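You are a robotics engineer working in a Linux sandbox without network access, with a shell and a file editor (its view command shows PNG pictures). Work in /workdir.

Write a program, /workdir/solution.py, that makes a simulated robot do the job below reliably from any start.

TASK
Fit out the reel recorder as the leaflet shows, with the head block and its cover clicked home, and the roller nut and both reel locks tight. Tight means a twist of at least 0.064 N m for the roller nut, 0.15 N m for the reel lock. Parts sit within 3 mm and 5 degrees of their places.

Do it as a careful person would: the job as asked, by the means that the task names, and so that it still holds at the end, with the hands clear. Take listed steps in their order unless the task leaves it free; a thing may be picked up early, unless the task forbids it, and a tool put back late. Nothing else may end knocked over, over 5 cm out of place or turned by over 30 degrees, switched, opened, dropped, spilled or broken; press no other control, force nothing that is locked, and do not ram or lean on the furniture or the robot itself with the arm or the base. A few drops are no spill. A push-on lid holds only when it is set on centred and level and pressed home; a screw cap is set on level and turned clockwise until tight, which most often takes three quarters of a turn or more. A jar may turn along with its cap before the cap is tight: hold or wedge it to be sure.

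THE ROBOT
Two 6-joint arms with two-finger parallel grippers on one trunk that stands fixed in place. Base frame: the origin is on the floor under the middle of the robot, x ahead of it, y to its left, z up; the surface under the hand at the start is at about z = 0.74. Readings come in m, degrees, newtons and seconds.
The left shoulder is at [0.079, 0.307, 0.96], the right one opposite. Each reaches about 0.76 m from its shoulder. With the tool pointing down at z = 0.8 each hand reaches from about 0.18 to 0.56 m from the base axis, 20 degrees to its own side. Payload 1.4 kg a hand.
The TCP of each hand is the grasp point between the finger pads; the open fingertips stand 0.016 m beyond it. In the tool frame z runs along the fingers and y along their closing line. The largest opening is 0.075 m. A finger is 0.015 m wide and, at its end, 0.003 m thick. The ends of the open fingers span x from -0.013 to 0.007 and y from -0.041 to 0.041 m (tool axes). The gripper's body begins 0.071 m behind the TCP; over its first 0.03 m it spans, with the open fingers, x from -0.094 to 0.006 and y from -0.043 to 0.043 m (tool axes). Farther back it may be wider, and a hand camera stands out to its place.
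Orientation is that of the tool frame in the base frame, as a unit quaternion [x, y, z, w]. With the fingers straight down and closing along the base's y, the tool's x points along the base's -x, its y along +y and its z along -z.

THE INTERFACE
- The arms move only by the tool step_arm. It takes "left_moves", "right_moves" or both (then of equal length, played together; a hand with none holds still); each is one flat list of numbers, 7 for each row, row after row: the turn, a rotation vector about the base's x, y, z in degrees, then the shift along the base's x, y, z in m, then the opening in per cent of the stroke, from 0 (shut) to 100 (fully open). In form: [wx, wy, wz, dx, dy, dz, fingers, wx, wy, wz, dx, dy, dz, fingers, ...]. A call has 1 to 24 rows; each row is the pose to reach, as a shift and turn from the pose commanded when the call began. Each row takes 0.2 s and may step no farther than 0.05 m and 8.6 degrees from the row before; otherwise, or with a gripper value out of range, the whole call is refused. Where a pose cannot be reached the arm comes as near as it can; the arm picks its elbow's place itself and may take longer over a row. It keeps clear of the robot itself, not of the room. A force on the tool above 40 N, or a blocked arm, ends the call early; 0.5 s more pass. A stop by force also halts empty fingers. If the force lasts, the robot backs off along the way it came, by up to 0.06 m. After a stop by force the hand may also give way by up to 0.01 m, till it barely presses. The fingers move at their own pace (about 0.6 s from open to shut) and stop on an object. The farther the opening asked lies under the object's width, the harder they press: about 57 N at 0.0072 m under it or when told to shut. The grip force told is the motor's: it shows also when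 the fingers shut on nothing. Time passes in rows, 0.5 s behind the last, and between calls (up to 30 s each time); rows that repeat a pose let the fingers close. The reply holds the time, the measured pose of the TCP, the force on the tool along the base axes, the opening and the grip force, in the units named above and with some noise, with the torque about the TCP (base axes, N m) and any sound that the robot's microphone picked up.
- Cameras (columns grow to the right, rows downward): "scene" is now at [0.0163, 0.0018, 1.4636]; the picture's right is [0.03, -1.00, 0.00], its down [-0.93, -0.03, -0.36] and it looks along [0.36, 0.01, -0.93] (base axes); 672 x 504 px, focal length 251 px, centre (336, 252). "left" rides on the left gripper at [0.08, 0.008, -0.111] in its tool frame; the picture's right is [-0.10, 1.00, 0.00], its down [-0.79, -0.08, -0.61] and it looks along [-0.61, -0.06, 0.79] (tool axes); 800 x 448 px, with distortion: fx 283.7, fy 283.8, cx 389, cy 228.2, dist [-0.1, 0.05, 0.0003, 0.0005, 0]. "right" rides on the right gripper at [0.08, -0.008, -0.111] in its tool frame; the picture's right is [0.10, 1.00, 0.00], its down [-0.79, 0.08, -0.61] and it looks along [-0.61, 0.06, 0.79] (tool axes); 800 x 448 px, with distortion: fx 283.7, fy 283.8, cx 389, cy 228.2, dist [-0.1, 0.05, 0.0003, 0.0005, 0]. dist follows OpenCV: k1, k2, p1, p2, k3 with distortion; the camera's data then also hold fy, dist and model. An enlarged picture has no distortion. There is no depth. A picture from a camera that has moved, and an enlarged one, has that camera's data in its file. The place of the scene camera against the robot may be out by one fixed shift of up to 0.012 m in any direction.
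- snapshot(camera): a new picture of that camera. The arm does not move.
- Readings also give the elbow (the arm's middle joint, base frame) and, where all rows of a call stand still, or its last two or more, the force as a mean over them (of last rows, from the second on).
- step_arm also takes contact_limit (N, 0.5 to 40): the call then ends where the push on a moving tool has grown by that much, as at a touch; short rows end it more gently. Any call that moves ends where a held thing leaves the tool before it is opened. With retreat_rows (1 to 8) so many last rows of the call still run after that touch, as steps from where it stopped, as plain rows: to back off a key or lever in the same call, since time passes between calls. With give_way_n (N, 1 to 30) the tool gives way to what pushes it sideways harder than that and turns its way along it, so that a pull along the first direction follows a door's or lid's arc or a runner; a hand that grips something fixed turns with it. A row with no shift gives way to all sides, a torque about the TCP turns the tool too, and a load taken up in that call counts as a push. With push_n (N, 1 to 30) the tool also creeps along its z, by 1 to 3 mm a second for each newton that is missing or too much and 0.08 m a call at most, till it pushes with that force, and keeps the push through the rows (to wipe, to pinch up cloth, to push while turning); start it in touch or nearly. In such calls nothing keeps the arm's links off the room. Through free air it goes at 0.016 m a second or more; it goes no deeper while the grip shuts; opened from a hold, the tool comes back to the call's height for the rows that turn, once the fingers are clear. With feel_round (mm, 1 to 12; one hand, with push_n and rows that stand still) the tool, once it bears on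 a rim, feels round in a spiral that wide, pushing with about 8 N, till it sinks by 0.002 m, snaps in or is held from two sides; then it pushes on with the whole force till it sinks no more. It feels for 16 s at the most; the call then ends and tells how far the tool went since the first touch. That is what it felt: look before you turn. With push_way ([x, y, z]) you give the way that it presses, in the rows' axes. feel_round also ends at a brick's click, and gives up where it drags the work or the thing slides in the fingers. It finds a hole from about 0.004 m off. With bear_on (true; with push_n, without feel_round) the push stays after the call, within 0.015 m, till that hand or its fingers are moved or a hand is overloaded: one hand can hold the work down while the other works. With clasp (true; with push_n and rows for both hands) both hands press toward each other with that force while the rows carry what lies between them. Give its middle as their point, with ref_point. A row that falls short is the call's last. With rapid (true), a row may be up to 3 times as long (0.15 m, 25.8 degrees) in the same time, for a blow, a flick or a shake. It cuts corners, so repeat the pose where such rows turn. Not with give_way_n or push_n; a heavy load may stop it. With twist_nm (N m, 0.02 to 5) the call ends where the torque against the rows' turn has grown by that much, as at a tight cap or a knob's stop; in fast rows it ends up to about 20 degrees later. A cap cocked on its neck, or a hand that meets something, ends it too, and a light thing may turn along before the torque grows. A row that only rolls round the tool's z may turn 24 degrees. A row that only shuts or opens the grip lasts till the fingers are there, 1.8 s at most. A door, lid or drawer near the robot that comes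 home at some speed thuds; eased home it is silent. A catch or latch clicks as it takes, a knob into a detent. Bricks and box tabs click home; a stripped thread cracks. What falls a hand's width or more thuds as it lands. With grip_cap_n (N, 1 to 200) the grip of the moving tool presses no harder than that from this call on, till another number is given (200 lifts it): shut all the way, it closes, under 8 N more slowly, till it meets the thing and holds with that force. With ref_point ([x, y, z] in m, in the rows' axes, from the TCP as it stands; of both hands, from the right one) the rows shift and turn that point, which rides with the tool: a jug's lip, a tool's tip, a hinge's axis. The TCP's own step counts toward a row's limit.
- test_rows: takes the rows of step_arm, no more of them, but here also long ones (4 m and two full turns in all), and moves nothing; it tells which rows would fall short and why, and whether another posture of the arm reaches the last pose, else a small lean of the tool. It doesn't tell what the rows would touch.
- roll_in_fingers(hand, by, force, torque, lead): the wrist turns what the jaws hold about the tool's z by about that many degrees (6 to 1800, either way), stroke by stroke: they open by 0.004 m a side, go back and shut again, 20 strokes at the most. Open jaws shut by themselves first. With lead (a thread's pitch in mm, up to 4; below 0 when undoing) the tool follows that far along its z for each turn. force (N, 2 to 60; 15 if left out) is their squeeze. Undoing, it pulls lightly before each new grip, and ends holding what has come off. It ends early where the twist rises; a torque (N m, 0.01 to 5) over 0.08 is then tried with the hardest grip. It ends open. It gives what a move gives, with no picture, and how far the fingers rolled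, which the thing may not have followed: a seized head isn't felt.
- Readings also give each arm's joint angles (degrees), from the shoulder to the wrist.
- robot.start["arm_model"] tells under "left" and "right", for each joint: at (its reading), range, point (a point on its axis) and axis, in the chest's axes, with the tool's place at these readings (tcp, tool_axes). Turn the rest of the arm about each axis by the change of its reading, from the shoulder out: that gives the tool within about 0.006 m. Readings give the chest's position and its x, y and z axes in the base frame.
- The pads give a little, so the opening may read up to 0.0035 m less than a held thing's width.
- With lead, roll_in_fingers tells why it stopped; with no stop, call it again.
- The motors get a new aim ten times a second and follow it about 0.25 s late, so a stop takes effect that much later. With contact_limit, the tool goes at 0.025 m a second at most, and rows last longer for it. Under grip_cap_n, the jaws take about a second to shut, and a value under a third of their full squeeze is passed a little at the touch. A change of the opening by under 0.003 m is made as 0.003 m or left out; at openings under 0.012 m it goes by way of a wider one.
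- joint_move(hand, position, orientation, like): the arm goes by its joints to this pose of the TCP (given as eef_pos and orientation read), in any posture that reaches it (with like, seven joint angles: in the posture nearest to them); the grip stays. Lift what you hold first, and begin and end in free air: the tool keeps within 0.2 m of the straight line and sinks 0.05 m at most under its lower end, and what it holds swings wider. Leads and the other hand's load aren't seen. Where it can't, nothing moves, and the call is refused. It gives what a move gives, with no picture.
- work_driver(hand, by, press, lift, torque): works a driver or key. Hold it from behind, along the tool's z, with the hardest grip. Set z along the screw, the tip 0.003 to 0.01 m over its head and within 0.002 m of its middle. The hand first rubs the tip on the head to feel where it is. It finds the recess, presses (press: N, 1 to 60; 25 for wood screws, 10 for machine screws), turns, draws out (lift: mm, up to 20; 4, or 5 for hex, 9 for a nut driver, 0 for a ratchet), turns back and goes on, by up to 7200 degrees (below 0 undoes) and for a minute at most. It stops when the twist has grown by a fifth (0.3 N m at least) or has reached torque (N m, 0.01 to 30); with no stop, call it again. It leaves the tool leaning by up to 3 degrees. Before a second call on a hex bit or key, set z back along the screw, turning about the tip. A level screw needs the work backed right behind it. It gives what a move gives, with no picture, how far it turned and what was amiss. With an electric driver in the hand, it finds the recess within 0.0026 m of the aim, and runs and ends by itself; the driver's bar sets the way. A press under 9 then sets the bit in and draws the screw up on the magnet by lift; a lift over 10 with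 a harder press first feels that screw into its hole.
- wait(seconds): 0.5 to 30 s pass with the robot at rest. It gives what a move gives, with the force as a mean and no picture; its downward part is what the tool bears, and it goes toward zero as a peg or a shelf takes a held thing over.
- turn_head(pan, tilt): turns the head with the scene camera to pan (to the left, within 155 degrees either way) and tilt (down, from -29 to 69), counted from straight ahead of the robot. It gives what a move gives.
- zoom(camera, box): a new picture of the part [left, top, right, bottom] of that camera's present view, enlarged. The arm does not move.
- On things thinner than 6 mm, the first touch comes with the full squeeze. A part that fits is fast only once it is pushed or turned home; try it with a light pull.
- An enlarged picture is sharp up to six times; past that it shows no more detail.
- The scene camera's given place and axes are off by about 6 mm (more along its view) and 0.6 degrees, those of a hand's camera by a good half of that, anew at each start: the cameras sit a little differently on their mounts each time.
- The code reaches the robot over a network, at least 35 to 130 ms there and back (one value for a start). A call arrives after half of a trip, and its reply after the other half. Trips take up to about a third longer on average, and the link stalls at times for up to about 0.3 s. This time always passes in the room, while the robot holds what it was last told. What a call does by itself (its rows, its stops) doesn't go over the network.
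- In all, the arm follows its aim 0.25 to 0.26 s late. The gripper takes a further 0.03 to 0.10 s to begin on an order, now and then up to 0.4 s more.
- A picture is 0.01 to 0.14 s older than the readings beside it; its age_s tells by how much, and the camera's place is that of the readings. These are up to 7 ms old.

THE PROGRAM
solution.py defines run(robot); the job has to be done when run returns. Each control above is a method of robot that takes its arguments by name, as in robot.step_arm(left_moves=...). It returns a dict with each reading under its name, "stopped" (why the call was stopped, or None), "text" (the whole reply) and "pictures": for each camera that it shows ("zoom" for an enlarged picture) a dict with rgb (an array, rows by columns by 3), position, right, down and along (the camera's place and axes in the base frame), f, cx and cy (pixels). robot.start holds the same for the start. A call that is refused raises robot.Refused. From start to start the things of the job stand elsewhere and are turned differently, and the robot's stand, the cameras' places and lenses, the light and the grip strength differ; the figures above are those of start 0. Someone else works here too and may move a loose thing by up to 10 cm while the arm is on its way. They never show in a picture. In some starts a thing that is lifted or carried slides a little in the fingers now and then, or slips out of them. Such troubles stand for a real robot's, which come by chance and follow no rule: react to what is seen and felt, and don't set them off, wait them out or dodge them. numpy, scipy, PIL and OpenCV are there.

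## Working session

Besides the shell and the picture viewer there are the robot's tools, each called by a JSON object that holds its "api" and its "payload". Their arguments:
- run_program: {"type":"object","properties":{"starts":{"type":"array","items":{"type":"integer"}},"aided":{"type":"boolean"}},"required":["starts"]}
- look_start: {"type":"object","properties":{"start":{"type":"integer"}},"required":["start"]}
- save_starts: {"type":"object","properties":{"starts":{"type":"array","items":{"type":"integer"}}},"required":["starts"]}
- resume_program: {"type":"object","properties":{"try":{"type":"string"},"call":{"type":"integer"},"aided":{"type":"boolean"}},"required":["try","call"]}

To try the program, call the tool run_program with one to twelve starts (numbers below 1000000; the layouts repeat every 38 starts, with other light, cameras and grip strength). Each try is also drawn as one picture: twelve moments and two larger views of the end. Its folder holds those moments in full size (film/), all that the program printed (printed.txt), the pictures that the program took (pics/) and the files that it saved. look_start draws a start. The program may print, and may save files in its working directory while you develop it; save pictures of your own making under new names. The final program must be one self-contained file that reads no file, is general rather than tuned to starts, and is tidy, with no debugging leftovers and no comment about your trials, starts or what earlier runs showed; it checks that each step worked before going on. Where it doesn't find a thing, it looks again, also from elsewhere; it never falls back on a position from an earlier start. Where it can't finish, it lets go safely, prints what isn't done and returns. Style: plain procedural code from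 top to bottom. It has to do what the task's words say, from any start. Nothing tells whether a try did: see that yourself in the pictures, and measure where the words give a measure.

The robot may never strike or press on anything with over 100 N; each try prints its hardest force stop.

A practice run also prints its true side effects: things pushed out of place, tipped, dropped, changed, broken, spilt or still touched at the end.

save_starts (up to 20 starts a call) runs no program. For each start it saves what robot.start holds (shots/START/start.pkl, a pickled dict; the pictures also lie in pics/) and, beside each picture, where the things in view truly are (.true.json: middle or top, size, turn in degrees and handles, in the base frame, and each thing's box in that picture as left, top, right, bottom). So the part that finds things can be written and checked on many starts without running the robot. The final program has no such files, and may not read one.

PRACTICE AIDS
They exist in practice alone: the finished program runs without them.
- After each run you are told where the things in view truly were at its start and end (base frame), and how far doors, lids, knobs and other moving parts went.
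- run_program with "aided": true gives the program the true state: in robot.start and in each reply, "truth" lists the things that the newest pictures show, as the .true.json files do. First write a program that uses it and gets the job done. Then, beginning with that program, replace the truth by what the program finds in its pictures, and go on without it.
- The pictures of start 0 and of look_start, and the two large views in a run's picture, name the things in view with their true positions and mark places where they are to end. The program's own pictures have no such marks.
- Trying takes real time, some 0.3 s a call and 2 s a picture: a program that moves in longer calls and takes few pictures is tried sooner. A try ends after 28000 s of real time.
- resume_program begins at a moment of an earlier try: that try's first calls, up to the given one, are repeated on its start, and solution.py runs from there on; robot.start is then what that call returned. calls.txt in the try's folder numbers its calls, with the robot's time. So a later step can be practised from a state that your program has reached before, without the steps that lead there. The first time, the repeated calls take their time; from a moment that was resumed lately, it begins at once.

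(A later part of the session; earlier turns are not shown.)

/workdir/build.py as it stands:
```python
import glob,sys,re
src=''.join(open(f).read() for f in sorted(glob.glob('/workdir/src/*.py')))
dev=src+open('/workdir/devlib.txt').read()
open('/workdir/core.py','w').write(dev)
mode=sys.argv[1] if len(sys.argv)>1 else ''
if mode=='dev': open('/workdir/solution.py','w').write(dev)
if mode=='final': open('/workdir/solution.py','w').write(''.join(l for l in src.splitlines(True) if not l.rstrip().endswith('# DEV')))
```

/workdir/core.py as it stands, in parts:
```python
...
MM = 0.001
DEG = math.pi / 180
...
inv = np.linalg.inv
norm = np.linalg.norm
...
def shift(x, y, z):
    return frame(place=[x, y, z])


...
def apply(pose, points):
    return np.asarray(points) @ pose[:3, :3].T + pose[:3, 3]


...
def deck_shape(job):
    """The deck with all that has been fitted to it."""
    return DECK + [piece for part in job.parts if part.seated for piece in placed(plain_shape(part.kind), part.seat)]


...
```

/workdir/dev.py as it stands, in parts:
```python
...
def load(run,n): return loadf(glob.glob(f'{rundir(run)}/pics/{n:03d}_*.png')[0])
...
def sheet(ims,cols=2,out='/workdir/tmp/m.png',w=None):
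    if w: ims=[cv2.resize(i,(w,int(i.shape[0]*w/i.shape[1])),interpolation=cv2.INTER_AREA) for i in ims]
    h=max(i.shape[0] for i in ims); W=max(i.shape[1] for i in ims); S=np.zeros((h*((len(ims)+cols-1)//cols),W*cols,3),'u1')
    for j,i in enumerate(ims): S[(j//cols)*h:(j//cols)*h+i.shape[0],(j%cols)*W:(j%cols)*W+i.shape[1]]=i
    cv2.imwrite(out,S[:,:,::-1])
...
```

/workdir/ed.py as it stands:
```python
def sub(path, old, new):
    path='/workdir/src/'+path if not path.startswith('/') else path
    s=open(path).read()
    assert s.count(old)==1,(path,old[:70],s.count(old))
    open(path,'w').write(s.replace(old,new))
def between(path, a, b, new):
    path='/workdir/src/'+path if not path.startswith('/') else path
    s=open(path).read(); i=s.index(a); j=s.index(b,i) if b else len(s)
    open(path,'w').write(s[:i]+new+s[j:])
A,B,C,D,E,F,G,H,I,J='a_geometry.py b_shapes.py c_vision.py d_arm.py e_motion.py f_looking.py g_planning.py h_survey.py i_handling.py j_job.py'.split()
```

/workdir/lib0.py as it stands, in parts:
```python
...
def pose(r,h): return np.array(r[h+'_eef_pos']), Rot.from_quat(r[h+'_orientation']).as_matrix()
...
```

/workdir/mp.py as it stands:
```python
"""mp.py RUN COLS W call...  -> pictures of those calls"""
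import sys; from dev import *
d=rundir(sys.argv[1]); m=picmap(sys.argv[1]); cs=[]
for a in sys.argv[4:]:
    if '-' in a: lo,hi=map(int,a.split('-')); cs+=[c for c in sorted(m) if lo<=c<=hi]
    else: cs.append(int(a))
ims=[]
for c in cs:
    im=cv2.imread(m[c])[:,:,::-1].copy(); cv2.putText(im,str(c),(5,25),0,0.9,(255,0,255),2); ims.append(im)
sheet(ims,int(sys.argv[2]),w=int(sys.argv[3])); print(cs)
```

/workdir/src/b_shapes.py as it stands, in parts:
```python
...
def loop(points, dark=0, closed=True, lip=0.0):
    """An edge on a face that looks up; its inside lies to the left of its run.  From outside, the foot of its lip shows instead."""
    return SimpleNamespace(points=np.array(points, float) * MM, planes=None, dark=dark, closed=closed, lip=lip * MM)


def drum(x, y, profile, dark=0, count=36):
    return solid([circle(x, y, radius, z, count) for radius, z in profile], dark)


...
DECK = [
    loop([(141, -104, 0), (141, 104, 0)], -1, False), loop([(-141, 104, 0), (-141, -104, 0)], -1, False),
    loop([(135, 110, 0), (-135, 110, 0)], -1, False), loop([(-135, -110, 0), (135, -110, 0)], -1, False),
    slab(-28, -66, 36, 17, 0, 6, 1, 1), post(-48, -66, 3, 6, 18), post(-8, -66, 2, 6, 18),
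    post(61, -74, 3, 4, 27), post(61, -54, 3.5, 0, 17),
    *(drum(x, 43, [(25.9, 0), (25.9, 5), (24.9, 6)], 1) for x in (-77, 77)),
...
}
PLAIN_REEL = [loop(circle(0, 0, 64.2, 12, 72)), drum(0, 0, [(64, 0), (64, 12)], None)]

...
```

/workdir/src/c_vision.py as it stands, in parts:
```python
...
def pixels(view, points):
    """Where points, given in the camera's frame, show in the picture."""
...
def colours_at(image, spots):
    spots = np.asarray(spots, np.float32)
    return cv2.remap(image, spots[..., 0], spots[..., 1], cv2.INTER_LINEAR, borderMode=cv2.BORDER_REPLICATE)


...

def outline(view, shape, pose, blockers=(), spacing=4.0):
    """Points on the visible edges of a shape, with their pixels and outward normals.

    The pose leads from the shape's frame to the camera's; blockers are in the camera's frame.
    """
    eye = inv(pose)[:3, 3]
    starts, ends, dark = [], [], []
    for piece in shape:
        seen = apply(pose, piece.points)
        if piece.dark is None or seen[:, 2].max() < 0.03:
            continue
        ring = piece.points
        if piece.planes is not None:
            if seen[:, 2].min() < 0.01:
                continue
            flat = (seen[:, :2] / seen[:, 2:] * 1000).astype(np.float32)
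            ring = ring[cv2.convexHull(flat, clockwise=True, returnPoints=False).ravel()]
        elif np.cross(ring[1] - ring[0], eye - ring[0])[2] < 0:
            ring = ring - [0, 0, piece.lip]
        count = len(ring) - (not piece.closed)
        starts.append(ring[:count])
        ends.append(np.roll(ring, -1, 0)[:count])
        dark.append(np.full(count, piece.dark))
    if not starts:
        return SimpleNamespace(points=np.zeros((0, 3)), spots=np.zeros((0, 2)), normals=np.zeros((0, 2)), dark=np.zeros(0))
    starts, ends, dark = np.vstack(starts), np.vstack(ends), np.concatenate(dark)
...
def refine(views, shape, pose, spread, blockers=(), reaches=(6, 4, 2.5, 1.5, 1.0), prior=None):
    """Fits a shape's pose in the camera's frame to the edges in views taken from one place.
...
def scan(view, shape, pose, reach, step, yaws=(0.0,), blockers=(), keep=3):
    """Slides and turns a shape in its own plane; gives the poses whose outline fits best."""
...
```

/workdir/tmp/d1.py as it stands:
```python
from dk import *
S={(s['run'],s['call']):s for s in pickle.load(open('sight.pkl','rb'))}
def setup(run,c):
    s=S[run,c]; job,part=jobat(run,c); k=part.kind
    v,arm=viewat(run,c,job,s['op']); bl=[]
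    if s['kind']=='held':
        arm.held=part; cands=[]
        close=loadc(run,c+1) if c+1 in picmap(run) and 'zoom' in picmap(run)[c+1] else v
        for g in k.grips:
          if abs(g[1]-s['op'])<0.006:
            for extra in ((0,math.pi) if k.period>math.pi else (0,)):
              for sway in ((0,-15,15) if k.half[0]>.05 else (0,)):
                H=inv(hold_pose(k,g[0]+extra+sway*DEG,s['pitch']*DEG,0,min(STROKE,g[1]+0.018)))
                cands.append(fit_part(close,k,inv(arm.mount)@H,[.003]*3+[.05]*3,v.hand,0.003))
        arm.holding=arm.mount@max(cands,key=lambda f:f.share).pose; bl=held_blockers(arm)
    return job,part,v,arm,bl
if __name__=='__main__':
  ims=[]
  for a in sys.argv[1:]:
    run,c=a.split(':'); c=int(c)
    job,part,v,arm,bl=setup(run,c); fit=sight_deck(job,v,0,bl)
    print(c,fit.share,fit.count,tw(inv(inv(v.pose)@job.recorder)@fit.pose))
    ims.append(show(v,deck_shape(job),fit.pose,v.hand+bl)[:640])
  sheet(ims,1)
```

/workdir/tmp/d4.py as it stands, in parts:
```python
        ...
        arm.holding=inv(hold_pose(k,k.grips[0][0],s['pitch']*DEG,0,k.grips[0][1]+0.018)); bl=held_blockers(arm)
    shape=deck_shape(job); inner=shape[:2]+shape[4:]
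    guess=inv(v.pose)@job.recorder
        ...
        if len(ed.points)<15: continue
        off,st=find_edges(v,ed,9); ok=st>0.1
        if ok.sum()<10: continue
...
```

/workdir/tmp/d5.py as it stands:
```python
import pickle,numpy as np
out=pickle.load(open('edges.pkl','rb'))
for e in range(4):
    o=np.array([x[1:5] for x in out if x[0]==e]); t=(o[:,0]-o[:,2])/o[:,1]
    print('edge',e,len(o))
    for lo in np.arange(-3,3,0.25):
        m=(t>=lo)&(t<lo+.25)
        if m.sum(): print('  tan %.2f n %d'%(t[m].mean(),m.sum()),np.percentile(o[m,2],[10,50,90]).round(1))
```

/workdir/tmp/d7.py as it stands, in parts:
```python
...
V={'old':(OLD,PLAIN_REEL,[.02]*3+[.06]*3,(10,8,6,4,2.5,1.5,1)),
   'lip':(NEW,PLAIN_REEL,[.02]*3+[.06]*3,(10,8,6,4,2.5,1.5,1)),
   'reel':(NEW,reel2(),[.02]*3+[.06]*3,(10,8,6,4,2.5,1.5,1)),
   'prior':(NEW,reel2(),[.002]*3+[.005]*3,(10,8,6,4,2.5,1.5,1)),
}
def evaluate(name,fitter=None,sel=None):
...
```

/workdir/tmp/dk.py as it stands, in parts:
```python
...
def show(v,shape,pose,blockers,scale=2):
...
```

```bash
cd /workdir/tmp; cat > d8.py <<'EOF'
from d7 import *
def multi(v,shape,g,bl):
    sp=[.02]*3+[.06]*3
    best=refine([v],shape,g,sp,bl,(10,8,6,4,2.5,1.5,1))
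    for s in scan(v,shape,g,0.006,0.001,np.arange(-1,1.1,1)*DEG,bl,keep=2):
        best=max(best,refine([v],shape,s,sp,bl,(6,4,3,2.5,1.5,1),g),key=lambda f:f.share)
    return best
def shake(v,shape,g,bl):
    sp=[.02]*3+[.06]*3
    best=refine([v],shape,g,sp,bl,(10,8,6,4,2.5,1.5,1))
    for step in np.vstack([np.eye(3),-np.eye(3)])*0.003:
        best=max(best,refine([v],shape,best.pose@shift(*step),sp,bl,(8,5,3,2,1),g),key=lambda f:f.share)
    return best
if __name__=='__main__':
    n=sys.argv[1]; pickle.dump(evaluate('reel',globals()[n]),open(f'R_{n}.pkl','wb'))
EOF
export OMP_NUM_THREADS=1; time (python3 d8.py multi > o1.txt & python3 d8.py shake > o2.txt; wait); cat o1.txt o2.txt
```

```text
reel
  guide        share 0.85 p10 0.76 | lat spread>0.5:  3/71 max 3.4 z spread>1: 2 | tang rms 0.83 max 4.55
  block/cover  share 0.78 p10 0.70 | lat spread>0.5:  4/60 max 1.7 z spread>1: 3 | tang rms 0.72 max 2.90
  pinch/nut    share 0.80 p10 0.72 | lat spread>0.5:  1/46 max 1.3 z spread>1: 0 | tang rms 0.38 max 0.79
  red          share 0.80 p10 0.68 | lat spread>0.5:  3/32 max 1.5 z spread>1: 1 | tang rms 0.74 max 1.86
  blue         share 0.86 p10 0.79 | lat spread>0.5: 13/43 max 10.5 z spread>1: 3 | tang rms 1.91 max 4.25
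  lock         share 0.79 p10 0.71 | lat spread>0.5:  3/52 max 1.3 z spread>1: 1 | tang rms 0.45 max 0.78
reel
  guide        share 0.86 p10 0.81 | lat spread>0.5:  0/71 max 0.1 z spread>1: 0 | tang rms 0.99 max 4.56
  block/cover  share 0.79 p10 0.71 | lat spread>0.5:  7/60 max 7.3 z spread>1: 3 | tang rms 0.73 max 2.90
  pinch/nut    share 0.80 p10 0.74 | lat spread>0.5:  0/46 max 0.0 z spread>1: 0 | tang rms 0.38 max 0.77
  red          share 0.81 p10 0.69 | lat spread>0.5:  3/32 max 1.2 z spread>1: 0 | tang rms 0.59 max 1.09
  blue         share 0.88 p10 0.81 | lat spread>0.5:  6/43 max 3.5 z spread>1: 0 | tang rms 1.86 max 4.25
  lock         share 0.79 p10 0.72 | lat spread>0.5:  2/52 max 4.6 z spread>1: 1 | tang rms 0.46 max 0.78
real	6m11.421s
user	10m7.320s
sys	0m2.192s
```

```bash
cd /workdir/tmp; cat > d9.py <<'EOF'
from d8 import *
R=pickle.load(open(f'R_{sys.argv[1]}.pkl','rb'))
for d,r in zip(D,R):
    if d['foot'][2]<-2 and np.abs(r[:,2]).max()>0.9 or norm(np.ptp(r[:,1:3],axis=0))>1: print(d['run'],d['call'],d['name'],d['foot'][:3],r[:,0],r[:,1],r[:,2],r[:,3],int(r[0,4]))
EOF
python3 d9.py shake
```

```text
24_40 825 blue reel [ 3.45 -1.56 -2.41] [0.84 0.84 0.84] [0.77 0.76 0.74] [4.24 4.25 4.25] [-0.59 -0.59 -0.61] 469
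24_40 883 blue reel [ 2.57 -1.49 -2.25] [0.83 0.83 0.83] [0.62 0.62 0.62] [3.17 3.16 3.17] [-0.79 -0.78 -0.78] 470
24_40 951 blue reel [ 3.12 -0.69 -2.48] [0.85 0.86 0.85] [ 0.04 -0.03  0.02] [3.92 3.91 3.93] [-0.48 -0.54 -0.51] 466
24_43 582 head cover [-1.25  1.11 -0.86] [0.87 0.88 0.74] [-2.32 -2.34  1.88] [ 1.19  1.21 -0.02] [1.11 1.09 0.97] 207
24_43 611 head cover [-3.72  0.47 -4.48] [0.85 0.78 0.78] [-5.11 -1.06 -0.99] [ 0.05 -0.92 -0.95] [-2.17 -2.65 -2.59] 214
24_43 639 head cover [ 1.39  0.5  -7.17] [0.84 0.84 0.71] [-6.66 -6.21 -2.57] [ 0.61  1.   -0.54] [-6.2  -6.66 -5.62] 225
24_44 553 red reel [ 1.07 -0.65 -6.82] [0.92 0.92 0.92] [-4.45 -4.44 -4.44] [1.06 1.06 1.06] [-8.66 -8.65 -8.64] 232
24_44 595 blue reel [ 5.93 -2.51  0.72] [0.92 0.85 0.92] [3.62 0.6  3.58] [6.32 4.57 6.31] [0.93 0.78 0.94] 229
24_44 958 reel lock [2.83 0.09 1.61] [0.73 0.74 0.73] [ 0.85 -0.83  0.83] [3.62 3.48 3.63] [2.82 2.06 2.79] 693
24_46 632 red reel [ -1.04  -0.01 -18.71] [0.71 0.72 0.72] [-16.12 -16.12 -16.13] [-1.09 -1.08 -1.05] [-17.94 -17.94 -17.97] 191
24_46 747 blue reel [  1.06   0.64 -12.4 ] [0.97 0.97 0.97] [-7.25 -7.24 -7.23] [1.42 1.41 1.41] [-11.27 -11.31 -11.32] 238
24_46 1048 reel lock [2.65 0.58 2.32] [0.7  0.71 0.5 ] [-0.03 -0.05  4.46] [2.81 2.82 3.65] [1.82 1.8  9.85] 567
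24_47 216 head block [ 0.04 -0.37 -8.71] [0.82 0.82 0.82] [-5.34 -5.35 -5.35] [2.9 2.9 2.9] [-6.76 -6.77 -6.77] 286
24_48 1065 blue reel [-0.8   0.56 -9.13] [0.83 0.82 0.83] [-6.55 -5.16 -6.55] [-0.97 -0.31 -0.98] [-8.85 -9.32 -8.86] 251
24_52 136 guide roller [ 4.11 -1.18 -3.19] [0.82 0.82 0.83] [1.18 1.18 1.18] [4.56 4.56 4.56] [2.01 2.01 2.  ] 308
24_52 711 red reel [ -1.11   0.48 -11.13] [0.66 0.65 0.66] [-18.63 -17.91 -18.63] [ 0.56 -0.41  0.56] [-11.61 -11.1  -11.6 ] 145
24_52 789 blue reel [  1.39   0.29 -15.43] [0.81 0.8  0.79] [-16.56 -16.56 -16.13] [0.94 0.93 1.16] [-14.4  -14.41 -14.56] 242
24_56 1300 red reel [3.33 1.98 0.03] [0.74 0.73 0.73] [-0.81 -0.13 -0.11] [4.7  3.97 3.93] [-0.37 -0.09 -0.08] 125
24_56 1394 blue reel [ 5.11 -0.19 -0.  ] [0.89 0.89 0.8 ] [ 0.97  0.98 -1.67] [5.32 5.33 3.77] [ 0.17  0.18 -0.65] 237
24_57 221 head block [-0.37 -1.08 -6.77] [0.89 0.88 0.54] [-5.48 -5.49  1.86] [0.45 0.45 0.34] [-4.7 -4.7 -7.5] 315
24_57 266 head cover [ 5.23  0.58 -2.71] [0.71 0.71 0.71] [-1.18 -1.49 -1.18] [0.02 1.05 0.02] [-3.88 -4.73 -3.89] 238
24_57 293 head cover [0.18 0.05 0.2 ] [0.7  0.7  0.69] [-1.73 -0.7  -0.7 ] [0.79 0.3  0.3 ] [-4.37 -2.07 -2.06] 238
24_57 345 head cover [ 2.88  0.42 -2.36] [0.75 0.75 0.75] [-1.45 -1.74 -1.87] [-0.26  0.65  1.22] [-3.51 -4.26 -4.46] 238
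```

```bash
cd /workdir/tmp; cat > d10.py <<'EOF'
from d8 import *
ims=[]
for a in sys.argv[1:]:
    run,c=a.split(':'); d=[d for d in D if d['run']==run and d['call']==int(c)][0]
    def f(v,shape,g,bl):
        fit=shake(v,shape,g,bl)
        if g is d['guess']: ims.append(show(v,shape,fit.pose,bl,1)[:400]); print(a,fit.share,fit.count,fit.doubt*[1e3,1e3,1e3,57,57,57])
        return fit
    try: evaluate('reel',f,[d])
    except Exception as e: pass
sheet(ims,2)
EOF
python3 d10.py 24_43:582 24_57:293 24_56:1300 24_44:595 24_52:711 24_56:1394 24_46:632 24_47:216 | grep ^24
```

```text
24_43:582 0.8743961352657005 207 [0.26 0.28 0.34 0.18 0.15 0.2 ]
24_57:293 0.7016806722689075 238 [0.35 0.3  0.38 0.19 0.17 0.24]
24_56:1300 0.736 125 [0.35 0.18 0.14 0.17 0.19 0.18]
24_44:595 0.9213973799126638 229 [0.18 0.74 0.31 0.16 0.11 0.37]
24_52:711 0.6551724137931034 145 [0.33 0.23 0.15 0.2  0.2  0.16]
24_56:1394 0.8945147679324894 237 [0.16 0.2  0.11 0.12 0.11 0.11]
24_46:632 0.7068062827225131 191 [0.14 0.11 0.17 0.2  0.13 0.07]
24_47:216 0.8181818181818182 286 [0.1  0.11 0.18 0.12 0.12 0.08]/workdir/tmp/d7.py:35: RuntimeWarning: Mean of empty slice.
  print('  %-12s share %.2f p10 %.2f | lat spread>0.5: %2d/%d max %.1f z spread>1: %d | tang rms %.2f max %.2f'%(nm,R[m,:,0].mean(),np.percentile(R[m,:,0],10),(lat>.5).sum(),m.sum(),lat.max(),(sp[:,2]>1).sum(),np.sqrt((R[m&onpin,:,2]**2).mean()),np.abs(R[m&onpin,:,2]).max()))
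numpy/_core/_methods.py:144: RuntimeWarning: invalid value encountered in scalar divide
  ret = ret.dtype.type(ret / rcount)
```

View /workdir/tmp/m.png

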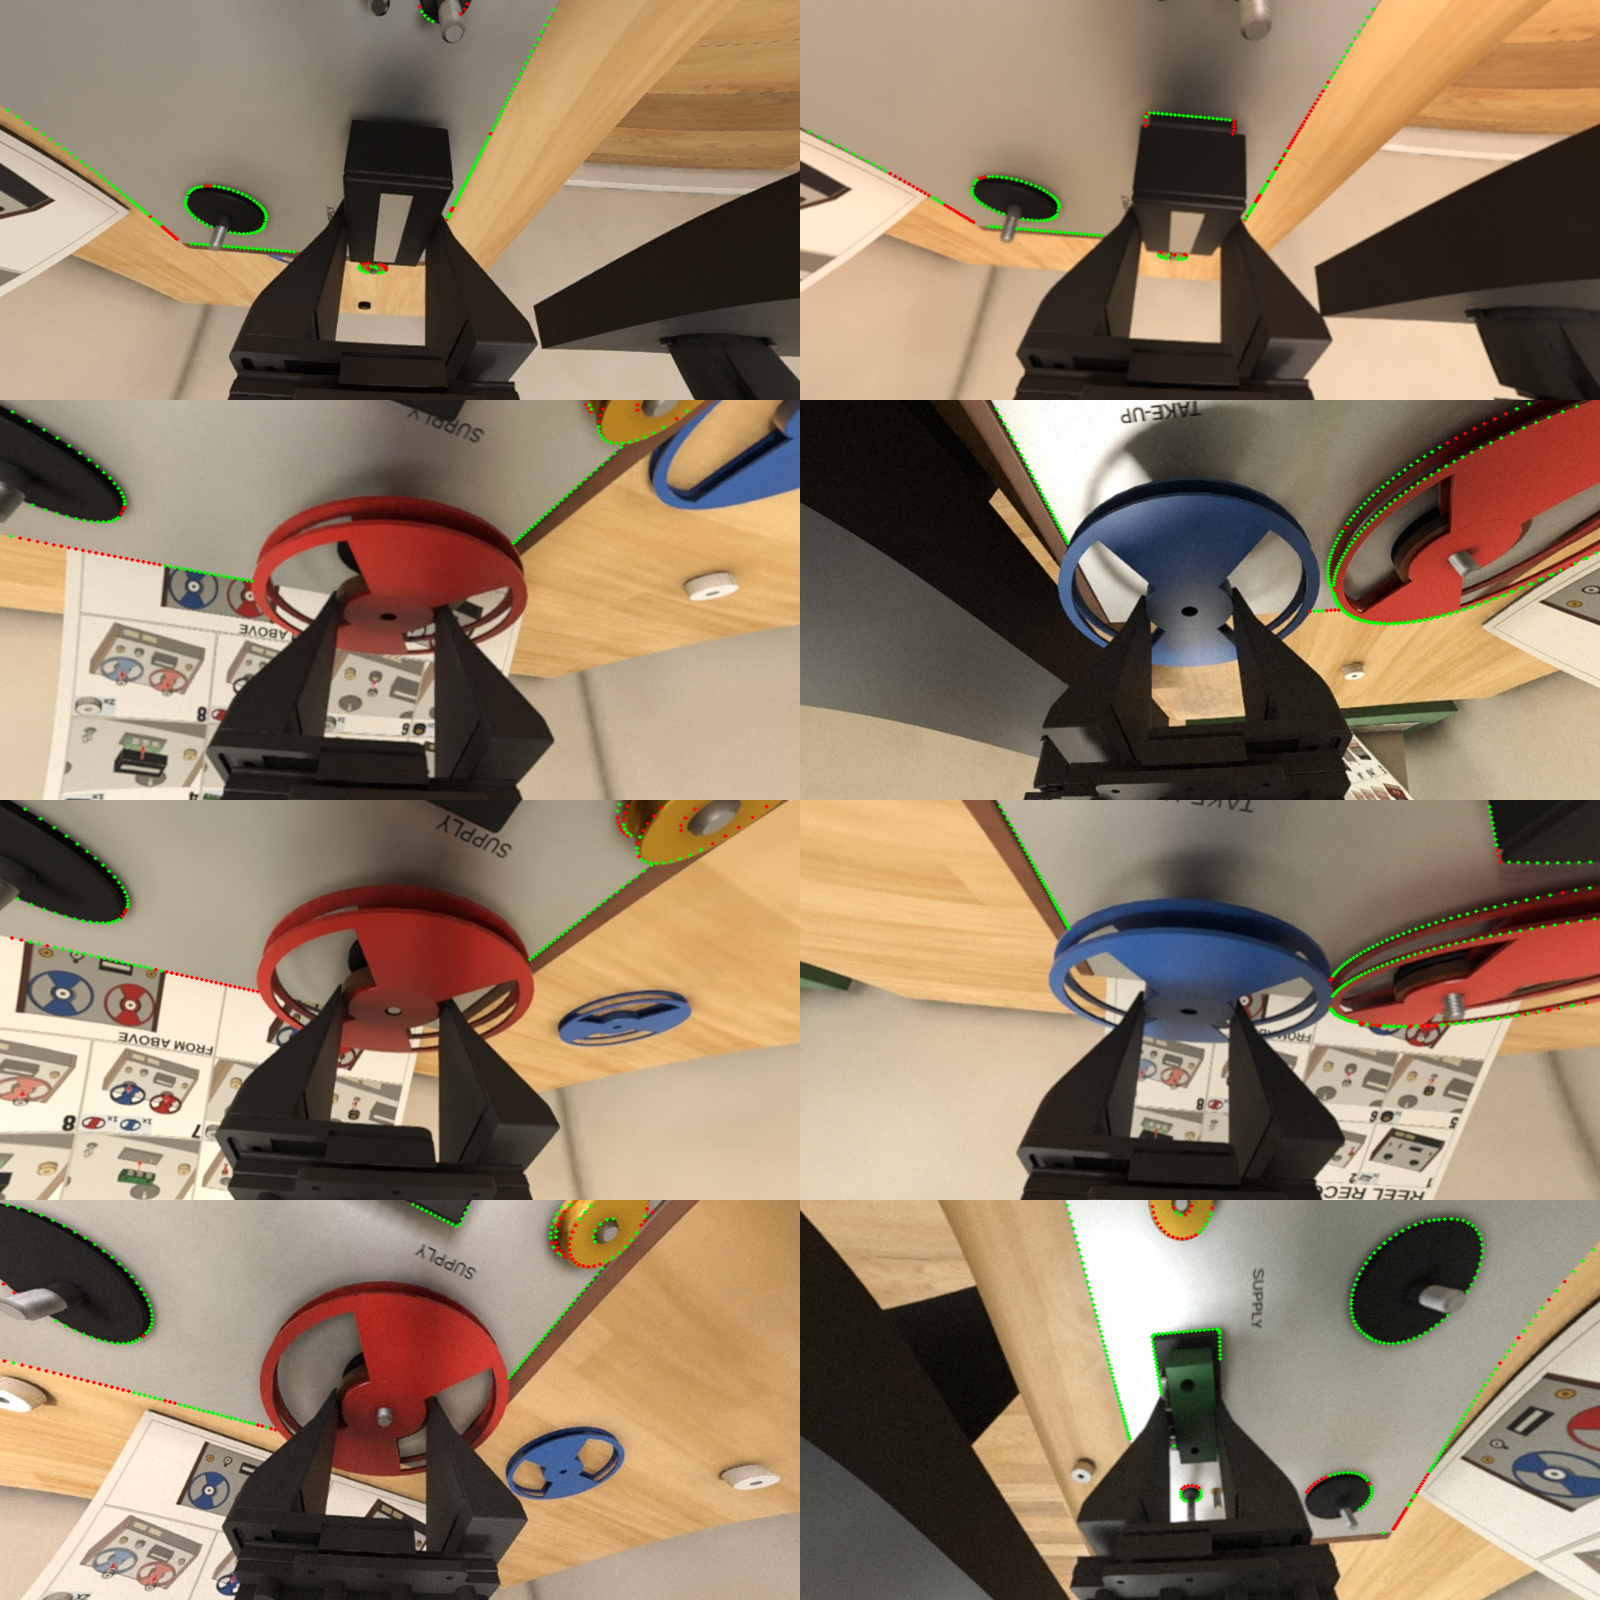

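```bash
cd /workdir && python3 - <<'EOF'
from ed import *
sub(C,'''        seen = apply(pose, piece.points)
        if piece.dark is None or seen[:, 2].max() < 0.03:
            continue
        ring = piece.points
        if piece.planes is not None:
            if seen[:, 2].min() < 0.01:
                continue
            flat = (seen[:, :2] / seen[:, 2:] * 1000).astype(np.float32)
            ring = ring[cv2.convexHull(flat, clockwise=True, returnPoints=False).ravel()]
''','''        ring, seen = piece.points, apply(pose, piece.points)
        if piece.dark is None or seen[:, 2].max() < 0.03:
            continue
        if piece.planes is not None:
            ring = ring[silhouette(seen)]
''')
sub(C,'''def outline(view''','''def silhouette(points):
    """Which corners of a convex solid, given in the camera's frame, lie on its outline."""
    ahead = points.mean(0) / norm(points.mean(0))
    right = np.cross([0, 1, 0], ahead)
    flat = np.c_[points @ right, points @ np.cross(ahead, right)] / np.maximum(points @ ahead, 0.001)[:, None]
    return cv2.convexHull((flat * 1000).astype(np.float32), clockwise=True, returnPoints=False).ravel()


def outline(view''')
EOF
python3 build.py; cd tmp; sed -i "s/shape=deck_shape(job); inner/shape=deck_shape(job); shape[2].dark=shape[3].dark=0; inner/; s/find_edges(v,ed,9)/find_edges(v,ed,5)/; /^import matplotlib/,\$d" d4.py; python3 d4.py; python3 d5.py | sed -n '/edge 2/,$p'
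```

```text
edge 2 180
  tan -2.90 n 11 [109.9 111.1 111.7]
  tan -2.60 n 5 [110.6 111.  111.7]
  tan -2.41 n 10 [110.4 111.1 111.5]
  tan -2.10 n 5 [108.7 111.  112.1]
  tan -1.85 n 8 [110.3 111.  111.4]
  tan -1.58 n 18 [109.7 110.8 111.5]
  tan -1.36 n 29 [110.4 110.9 111.3]
  tan -1.14 n 29 [110.7 111.  111.3]
  tan -0.89 n 32 [110.6 110.9 111.2]
  tan -0.61 n 9 [110.5 110.9 111.2]
  tan -0.40 n 4 [110.5 110.8 110.9]
  tan -0.13 n 7 [111.1 111.4 111.5]
  tan 0.12 n 5 [111.5 111.9 112.1]
  tan 0.42 n 1 [112.8 112.8 112.8]
  tan 0.56 n 1 [113.3 113.3 113.3]
edge 3 196
  tan -0.83 n 11 [-111.5 -110.9 -110.7]
  tan -0.65 n 13 [-111.5 -110.8 -110.1]
  tan -0.35 n 23 [-111.1 -110.7 -110.4]
  tan -0.14 n 50 [-110.6 -110.2 -109.9]
  tan 0.15 n 24 [-110.2 -109.9 -109.6]
  tan 0.35 n 33 [-110.5 -109.9 -109.6]
  tan 0.61 n 19 [-110.5 -110.  -109.5]
  tan 0.83 n 9 [-110.3 -110.  -109.5]
  tan 1.11 n 10 [-110.1 -110.  -109.7]
  tan 1.38 n 3 [-110.  -110.  -109.8]
  tan 1.79 n 1 [-109.9 -109.9 -109.9]
```

```bash
cd /workdir/tmp; cat > d11.py <<'EOF'
from dk import *
from d1 import setup
out=pickle.load(open('edges.pkl','rb')); ims=[]
sel=[x for x in out if x[0]==3 and (x[1]-x[3])/x[2]<-0.5][::3]+[x for x in out if x[0]==2 and (x[1]-x[3])/x[2]>0.1][::2]
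for x in sel:
    job,part,v,arm,bl=setup(x[5],x[6]); shape=deck_shape(job); inner=shape[:2]+shape[4:]
    fit=refine([v],inner,inv(v.pose)@job.recorder,[0.02]*3+[0.06]*3,v.hand+bl,(10,8,6,4,2.5,1.5,1))
    sg=1 if x[0]==2 else -1
    X,Y=np.meshgrid(np.arange(-150,150,.25),sg*np.arange(104,118,.125))
    sp=pixels(v,apply(fit.pose,np.stack([X,Y,0*X],-1)*MM)); im=colours_at(v.raw,sp).copy()
    for y in (110,112,114): im[int((y-104)*8),::8]=(255,0,0)
    cv2.putText(im,'%s %d e%d tan %.2f'%(x[5],x[6],x[0],(x[1]-x[3])/x[2]),(5,15),0,.5,(0,0,255)); ims.append(im)
sheet(ims,1)
EOF
python3 d11.py
```

```text
(no output)
```

View /workdir/tmp/m.png

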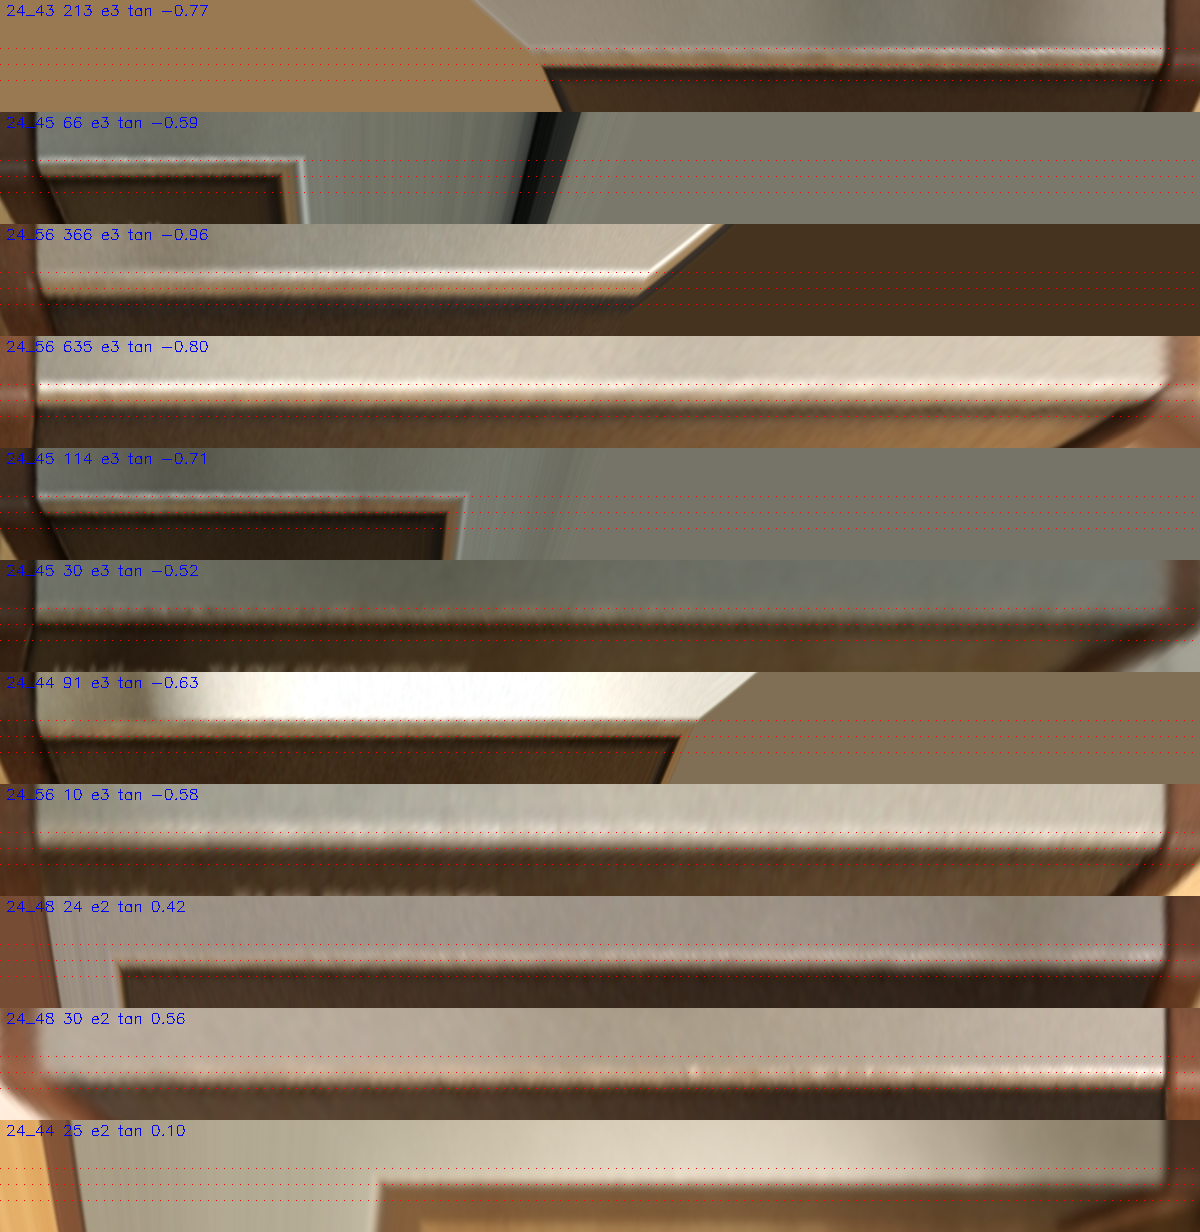

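```bash
cd /workdir && python3 - <<'EOF'
from ed import *
sub(B,'''    loop([(135, 110, 0), (-135, 110, 0)], -1, False), loop([(-135, -110, 0), (135, -110, 0)], -1, False),
''','''    loop([(135, 111.1, 0), (-135, 111.1, 0)], 0, False, 3.5), loop([(-135, -110, 0), (135, -110, 0)], 0, False, 3),
''')
sub(B,'''drum(0, 0, [(64, 0), (64, 12)], None)]''','''drum(0, 0, [(64.2, 0.2), (64.2, 11.8)], 0, 72)]''')
EOF
python3 build.py; cd tmp; cat > d12.py <<'EOF'
from d8 import *
import d7
V['new']=(DECK,PLAIN_REEL,[.02]*3+[.06]*3,(10,8,6,4,2.5,1.5,1))
def shake2(v,shape,g,bl):
    sp=[.02]*3+[.06]*3
    best=refine([v],shape,g,sp,bl,(10,8,6,4,2.5,1.5,1))
    for step in np.array([(1,1,1),(-1,-1,1),(1,-1,-1),(-1,1,-1)])*0.002:
        best=max(best,refine([v],shape,best.pose@shift(*step),sp,bl,(8,5,3,2,1),g),key=lambda f:f.share)
    return best
n=sys.argv[1]
if n=='b': d7.plain_shape=lambda k:k.shape
pickle.dump(evaluate('new',shake2),open(f'R_{n}.pkl','wb'))
EOF
export OMP_NUM_THREADS=1; time (python3 d12.py a > o1.txt & python3 d12.py b > o2.txt; wait); cat o1.txt o2.txt
```

```text
new
  guide        share 0.93 p10 0.90 | lat spread>0.5:  1/71 max 1.5 z spread>1: 1 | tang rms 0.95 max 4.39
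  block/cover  share 0.89 p10 0.82 | lat spread>0.5:  3/60 max 5.4 z spread>1: 1 | tang rms 0.68 max 2.73
  pinch/nut    share 0.83 p10 0.76 | lat spread>0.5:  0/46 max 0.1 z spread>1: 0 | tang rms 0.42 max 0.83
  red          share 0.89 p10 0.83 | lat spread>0.5:  1/32 max 1.1 z spread>1: 0 | tang rms 0.62 max 1.03
  blue         share 0.90 p10 0.82 | lat spread>0.5:  5/43 max 2.9 z spread>1: 1 | tang rms 1.78 max 4.09
  lock         share 0.80 p10 0.73 | lat spread>0.5:  2/52 max 1.2 z spread>1: 1 | tang rms 0.46 max 0.80
new
  guide        share 0.93 p10 0.90 | lat spread>0.5:  1/71 max 1.5 z spread>1: 1 | tang rms 0.95 max 4.39
  block/cover  share 0.89 p10 0.82 | lat spread>0.5:  3/60 max 5.4 z spread>1: 1 | tang rms 0.68 max 2.73
  pinch/nut    share 0.83 p10 0.76 | lat spread>0.5:  0/46 max 0.1 z spread>1: 0 | tang rms 0.42 max 0.83
  red          share 0.85 p10 0.77 | lat spread>0.5:  2/32 max 0.7 z spread>1: 0 | tang rms 0.52 max 0.94
  blue         share 0.85 p10 0.74 | lat spread>0.5:  4/43 max 3.2 z spread>1: 1 | tang rms 2.20 max 4.99
  lock         share 0.80 p10 0.73 | lat spread>0.5:  2/52 max 1.2 z spread>1: 1 | tang rms 0.46 max 0.80
real	6m18.675s
user	12m18.318s
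sys	0m3.126s
```

```bash
cd /workdir/tmp; cat > d13.py <<'EOF'
from d8 import *
R=pickle.load(open('R_a.pkl','rb'))
for d,r in zip(D,R):
    if (d['run'],d['idx']) in (('24_56',0),('24_46',8),('24_48',2),('24_48',6),('24_44',7)): print(d['run'],d['call'],d['name'],d['foot'][:5],'new',r[0,:4])
EOF
python3 d13.py; cd ..; python3 mp.py 24_56 2 800 105 106 124 125
```

```text
24_44 595 blue reel [ 5.93 -2.51  0.72 -0.57  0.86] new [0.94 3.4  6.24 0.94]
24_44 609 blue reel [ 1.25 -3.11  0.07 -0.46  2.24] new [0.94 3.63 1.62 1.03]
24_44 631 blue reel [ 1.07 -1.99 -0.04 -0.07  2.34] new [0.94 2.08 1.43 0.83]
24_44 645 blue reel [ 1.09 -2.12 -0.05  0.17  2.56] new [0.96 2.14 1.45 0.85]
24_44 843 blue reel [ 4.92  0.7   0.48 -0.42  0.79] new [0.91 1.77 5.18 0.95]
24_44 866 blue reel [1.15 0.75 0.06 0.75 0.99] new [0.92 0.66 1.48 1.04]
24_44 903 blue reel [ 3.97 -0.5   1.06  0.39 -0.52] new [0.93 2.67 3.8  1.06]
24_44 915 blue reel [ 0.21 -1.11 -6.97  1.09  0.96] new [ 0.94 -6.02  0.08 -5.78]
24_46 793 reel lock [ 4.55  1.12  0.35 -0.16  0.54] new [0.74 0.01 5.02 2.63]
24_46 802 reel lock [-0.31 -0.45 -0.38 -0.6   1.46] new [0.73 1.68 0.09 2.14]
24_46 806 reel lock [-0.24 -0.43 -0.38 -0.61  1.51] new [0.72 1.35 0.42 1.67]
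24_46 831 reel lock [ 0.08 -0.33 -0.46 -0.34  2.07] new [0.77 1.45 0.62 2.06]
24_46 1048 reel lock [ 2.65  0.58  2.32  0.33 -0.38] new [0.74 0.01 2.78 1.84]
24_46 1058 reel lock [ 0.39 -0.31 -5.36  0.86 -1.95] new [ 0.71 -3.04  0.44 -3.63]
24_48 195 head block [ 4.14 -1.17  0.95 -0.69 -1.18] new [ 0.87 -0.53 -4.2   0.97]
24_48 207 head block [ 0.28 -0.19 -0.13 -0.96 -0.45] new [ 0.86 -2.5  -0.56  0.69]
24_48 211 head block [ 0.24 -0.2  -0.23 -0.88 -0.43] new [ 0.86 -2.51 -0.51  0.67]
24_48 220 head block [ 0.33 -0.24 -0.13 -0.93 -0.88] new [ 0.85 -2.33 -0.66  0.8 ]
24_48 332 head block [ 0.69  2.18 -9.84 -0.85 -0.97] new [  0.85 -11.32  -0.14  -8.89]
24_48 647 red reel [ 1.97  0.05 -0.43 -0.15 -1.52] new [ 0.88 -2.35  1.96  0.49]
24_48 669 red reel [-1.43  0.5  -0.02 -0.04 -0.53] new [ 0.86 -1.68 -1.44  0.43]
24_48 681 red reel [-1.92 -0.46 -0.29 -0.23 -0.59] new [ 0.87 -0.85 -1.84  0.27]
24_48 699 red reel [ 0.01  1.21 -0.27  0.23 -1.24] new [ 0.87 -2.72 -0.18  0.37]
24_48 918 red reel [ 3.06 -0.85  0.07 -0.56 -0.5 ] new [0.86 2.06 3.1  0.66]
24_48 938 red reel [ 1.82  1.35 -0.88 -0.52  1.12] new [ 0.86 -0.83  2.3   0.4 ]
24_48 963 red reel [ -0.79  -0.46 -17.83  -2.56   2.42] new [  0.86  -7.41  -0.66 -17.14]
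24_56 95 guide roller [ 3.89  0.48  0.37  0.39 -0.29] new [0.91 0.26 3.79 0.51]
24_56 105 guide roller [-0.69 -0.56 -1.1   0.28  0.73] new [ 0.91 -0.42 -0.49  0.56]
24_56 109 guide roller [-0.15 -0.18 -0.32  0.33  0.62] new [ 0.91 -0.11 -0.17  0.44]
24_56 124 guide roller [-0.29  0.05 -1.09  0.34 -0.19] new [ 0.91 -0.98  0.04  0.53]
24_56 338 guide roller [ 3.52  1.59  1.38  0.21 -0.87] new [0.91 1.89 3.58 0.86]
24_56 360 guide roller [-0.51  2.44  0.08  1.34  0.17] new [ 0.92 -2.04 -0.57  0.78]
24_56 376 guide roller [ 0.47  1.69  0.03  1.12 -0.31] new [ 0.93 -1.38  0.39  0.78]
24_56 400 guide roller [ 0.58  1.76  0.08  1.43 -0.7 ] new [ 0.92 -1.39  0.65  0.8 ]
24_56 621 guide roller [ 3.6   0.61  0.45  0.52 -0.55] new [0.9  0.57 3.46 1.54]
24_56 641 guide roller [0.02 0.8  0.02 0.87 0.22] new [ 0.9  -0.5  -0.03  1.58]
24_56 645 guide roller [-0.04  0.51 -0.08  0.85  0.25] new [ 0.9  -0.22 -0.2   1.52]
24_56 661 guide roller [ 0.3  -0.34 -0.19  0.83 -0.18] new [0.9  0.47 0.24 1.42]
24_56 665 guide roller [  0.11  -1.61 -12.26   0.94  -0.32] new [  0.89 -20.3    0.09 -10.03]
[105, 106, 124, 125]
```

View /workdir/tmp/m.png

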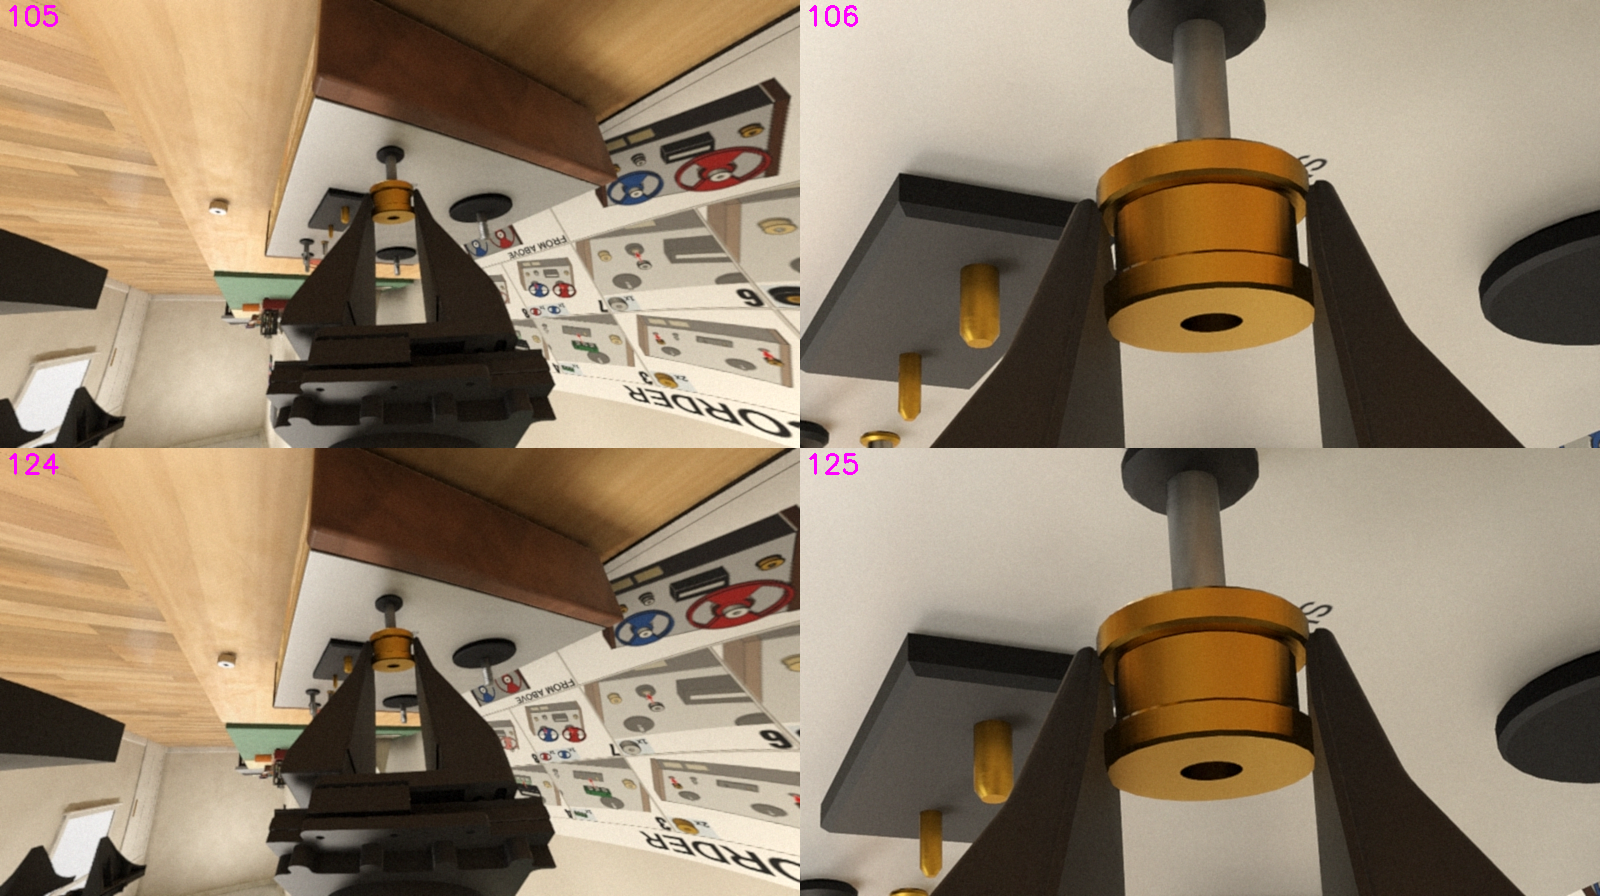

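```bash
cd /workdir/tmp; cat > d14.py <<'EOF'
from d8 import *
R=pickle.load(open('R_a.pkl','rb')); rows=[]
for d,r in zip(D,R):
    r=r[r[:,0].argmax()]; P=inv(d['guess']); ray=P[:3,:3]@d['held'][:3,3]; ray/=norm(ray); c=-ray[2]; t=norm(ray[:2])/c
    rad=r[1]-r[3]*t   # radial offset of the foot as its size places it
    tilt=(P[:3,:3]@d['held'][:3,2]); 
    rows.append((d['idx'],c,rad,r[2],r[3],r[1],d['foot'][2],tilt[:2]@ray[:2]/norm(ray[:2])))
A=np.array(rows)
for nm,ids in (('guide',(0,1)),('block',(2,)),('cover',(3,)),('pinch',(4,)),('nut',(5,)),('red',(6,)),('blue',(7,)),('lock',(8,9))):
    a=A[np.isin(A[:,0],ids)]; on=a[a[:,4]<-1.5]; top=a[(a[:,4]>-1.5)&(np.hypot(a[:,5],a[:,3])>2.5)]
    dep=(on[:,2]+on[:,7]*-on[:,4]*0)/np.sqrt(1-on[:,1]**2)
    print(nm,'on pin n',len(on),'depth err',np.percentile(dep,[15,50,85]),'| on top n',len(top),'z',np.percentile(top[:,4],[15,50,85]),'cos',np.median(top[:,1]).round(2))
    print('     ',[(float(round(c,2)),float(round(z,1))) for c,z in sorted(top[:,[1,4]].tolist())][::2])
EOF
python3 d14.py
```

```text
guide on pin n 23 depth err [-3.47 -2.81 -2.01] | on top n 30 z [1.41 1.99 2.93] cos 0.74
      [(0.42, 0.9), (0.46, 0.5), (0.49, 1.4), (0.5, 1.3), (0.56, 1.5), (0.57, 2.0), (0.65, 2.1), (0.72, 2.6), (0.79, 1.7), (0.8, 2.3), (0.8, 2.4), (0.84, 2.9), (0.85, 3.5), (0.85, 3.5), (0.86, 3.3)]
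block on pin n 12 depth err [-2.97 -1.87 -0.39] | on top n 13 z [0.68 1.3  1.98] cos 0.7
      [(0.57, 1.0), (0.58, 0.7), (0.66, 0.6), (0.7, 1.9), (0.81, 3.7), (0.83, 1.4), (0.85, 1.0)]
cover on pin n 17 depth err [-1.21  0.04  4.16] | on top n 13 z [-0.68  0.05  0.57] cos 0.81
      [(0.47, -0.3), (0.61, -0.2), (0.73, 0.0), (0.81, 0.7), (0.85, 0.1), (0.86, 0.6), (0.87, -0.8)]
pinch on pin n 11 depth err [-3.77 -1.82 -1.57] | on top n 12 z [0.96 1.17 1.31] cos 0.79
      [(0.38, 1.0), (0.54, 1.0), (0.66, 1.1), (0.84, 1.2), (0.86, 1.3), (0.86, 1.1)]
nut on pin n 11 depth err [-3.55 -3.08 -2.52] | on top n 12 z [1.39 2.23 2.85] cos 0.83
      [(0.51, 1.6), (0.6, 1.1), (0.73, 2.6), (0.83, 2.1), (0.85, 2.9), (0.86, 2.4)]
red on pin n 11 depth err [-1.33 -0.62  0.85] | on top n 15 z [-0.21  0.1   0.48] cos 0.6
      [(0.49, -0.2), (0.49, -0.1), (0.59, 0.2), (0.6, -0.1), (0.66, -0.4), (0.74, -0.0), (0.84, -0.3), (0.91, 0.7)]
blue on pin n 11 depth err [-2.03 -0.92  0.21] | on top n 19 z [-0.15  0.6   0.95] cos 0.72
      [(0.39, 0.2), (0.65, 0.9), (0.66, 0.9), (0.67, 1.1), (0.71, 0.9), (0.73, 0.3), (0.8, 0.3), (0.83, 0.1), (0.89, -0.8), (0.89, -1.0)]
lock on pin n 22 depth err [-3.99 -2.78 -1.87] | on top n 25 z [2.18 2.39 2.74] cos 0.78
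      [(0.47, 2.2), (0.58, 2.3), (0.59, 2.0), (0.62, 2.4), (0.66, 2.9), (0.73, 2.5), (0.78, 2.6), (0.79, 2.7), (0.83, 2.4), (0.85, 2.2), (0.86, 2.3), (0.86, 2.3), (0.87, 2.6)]
```

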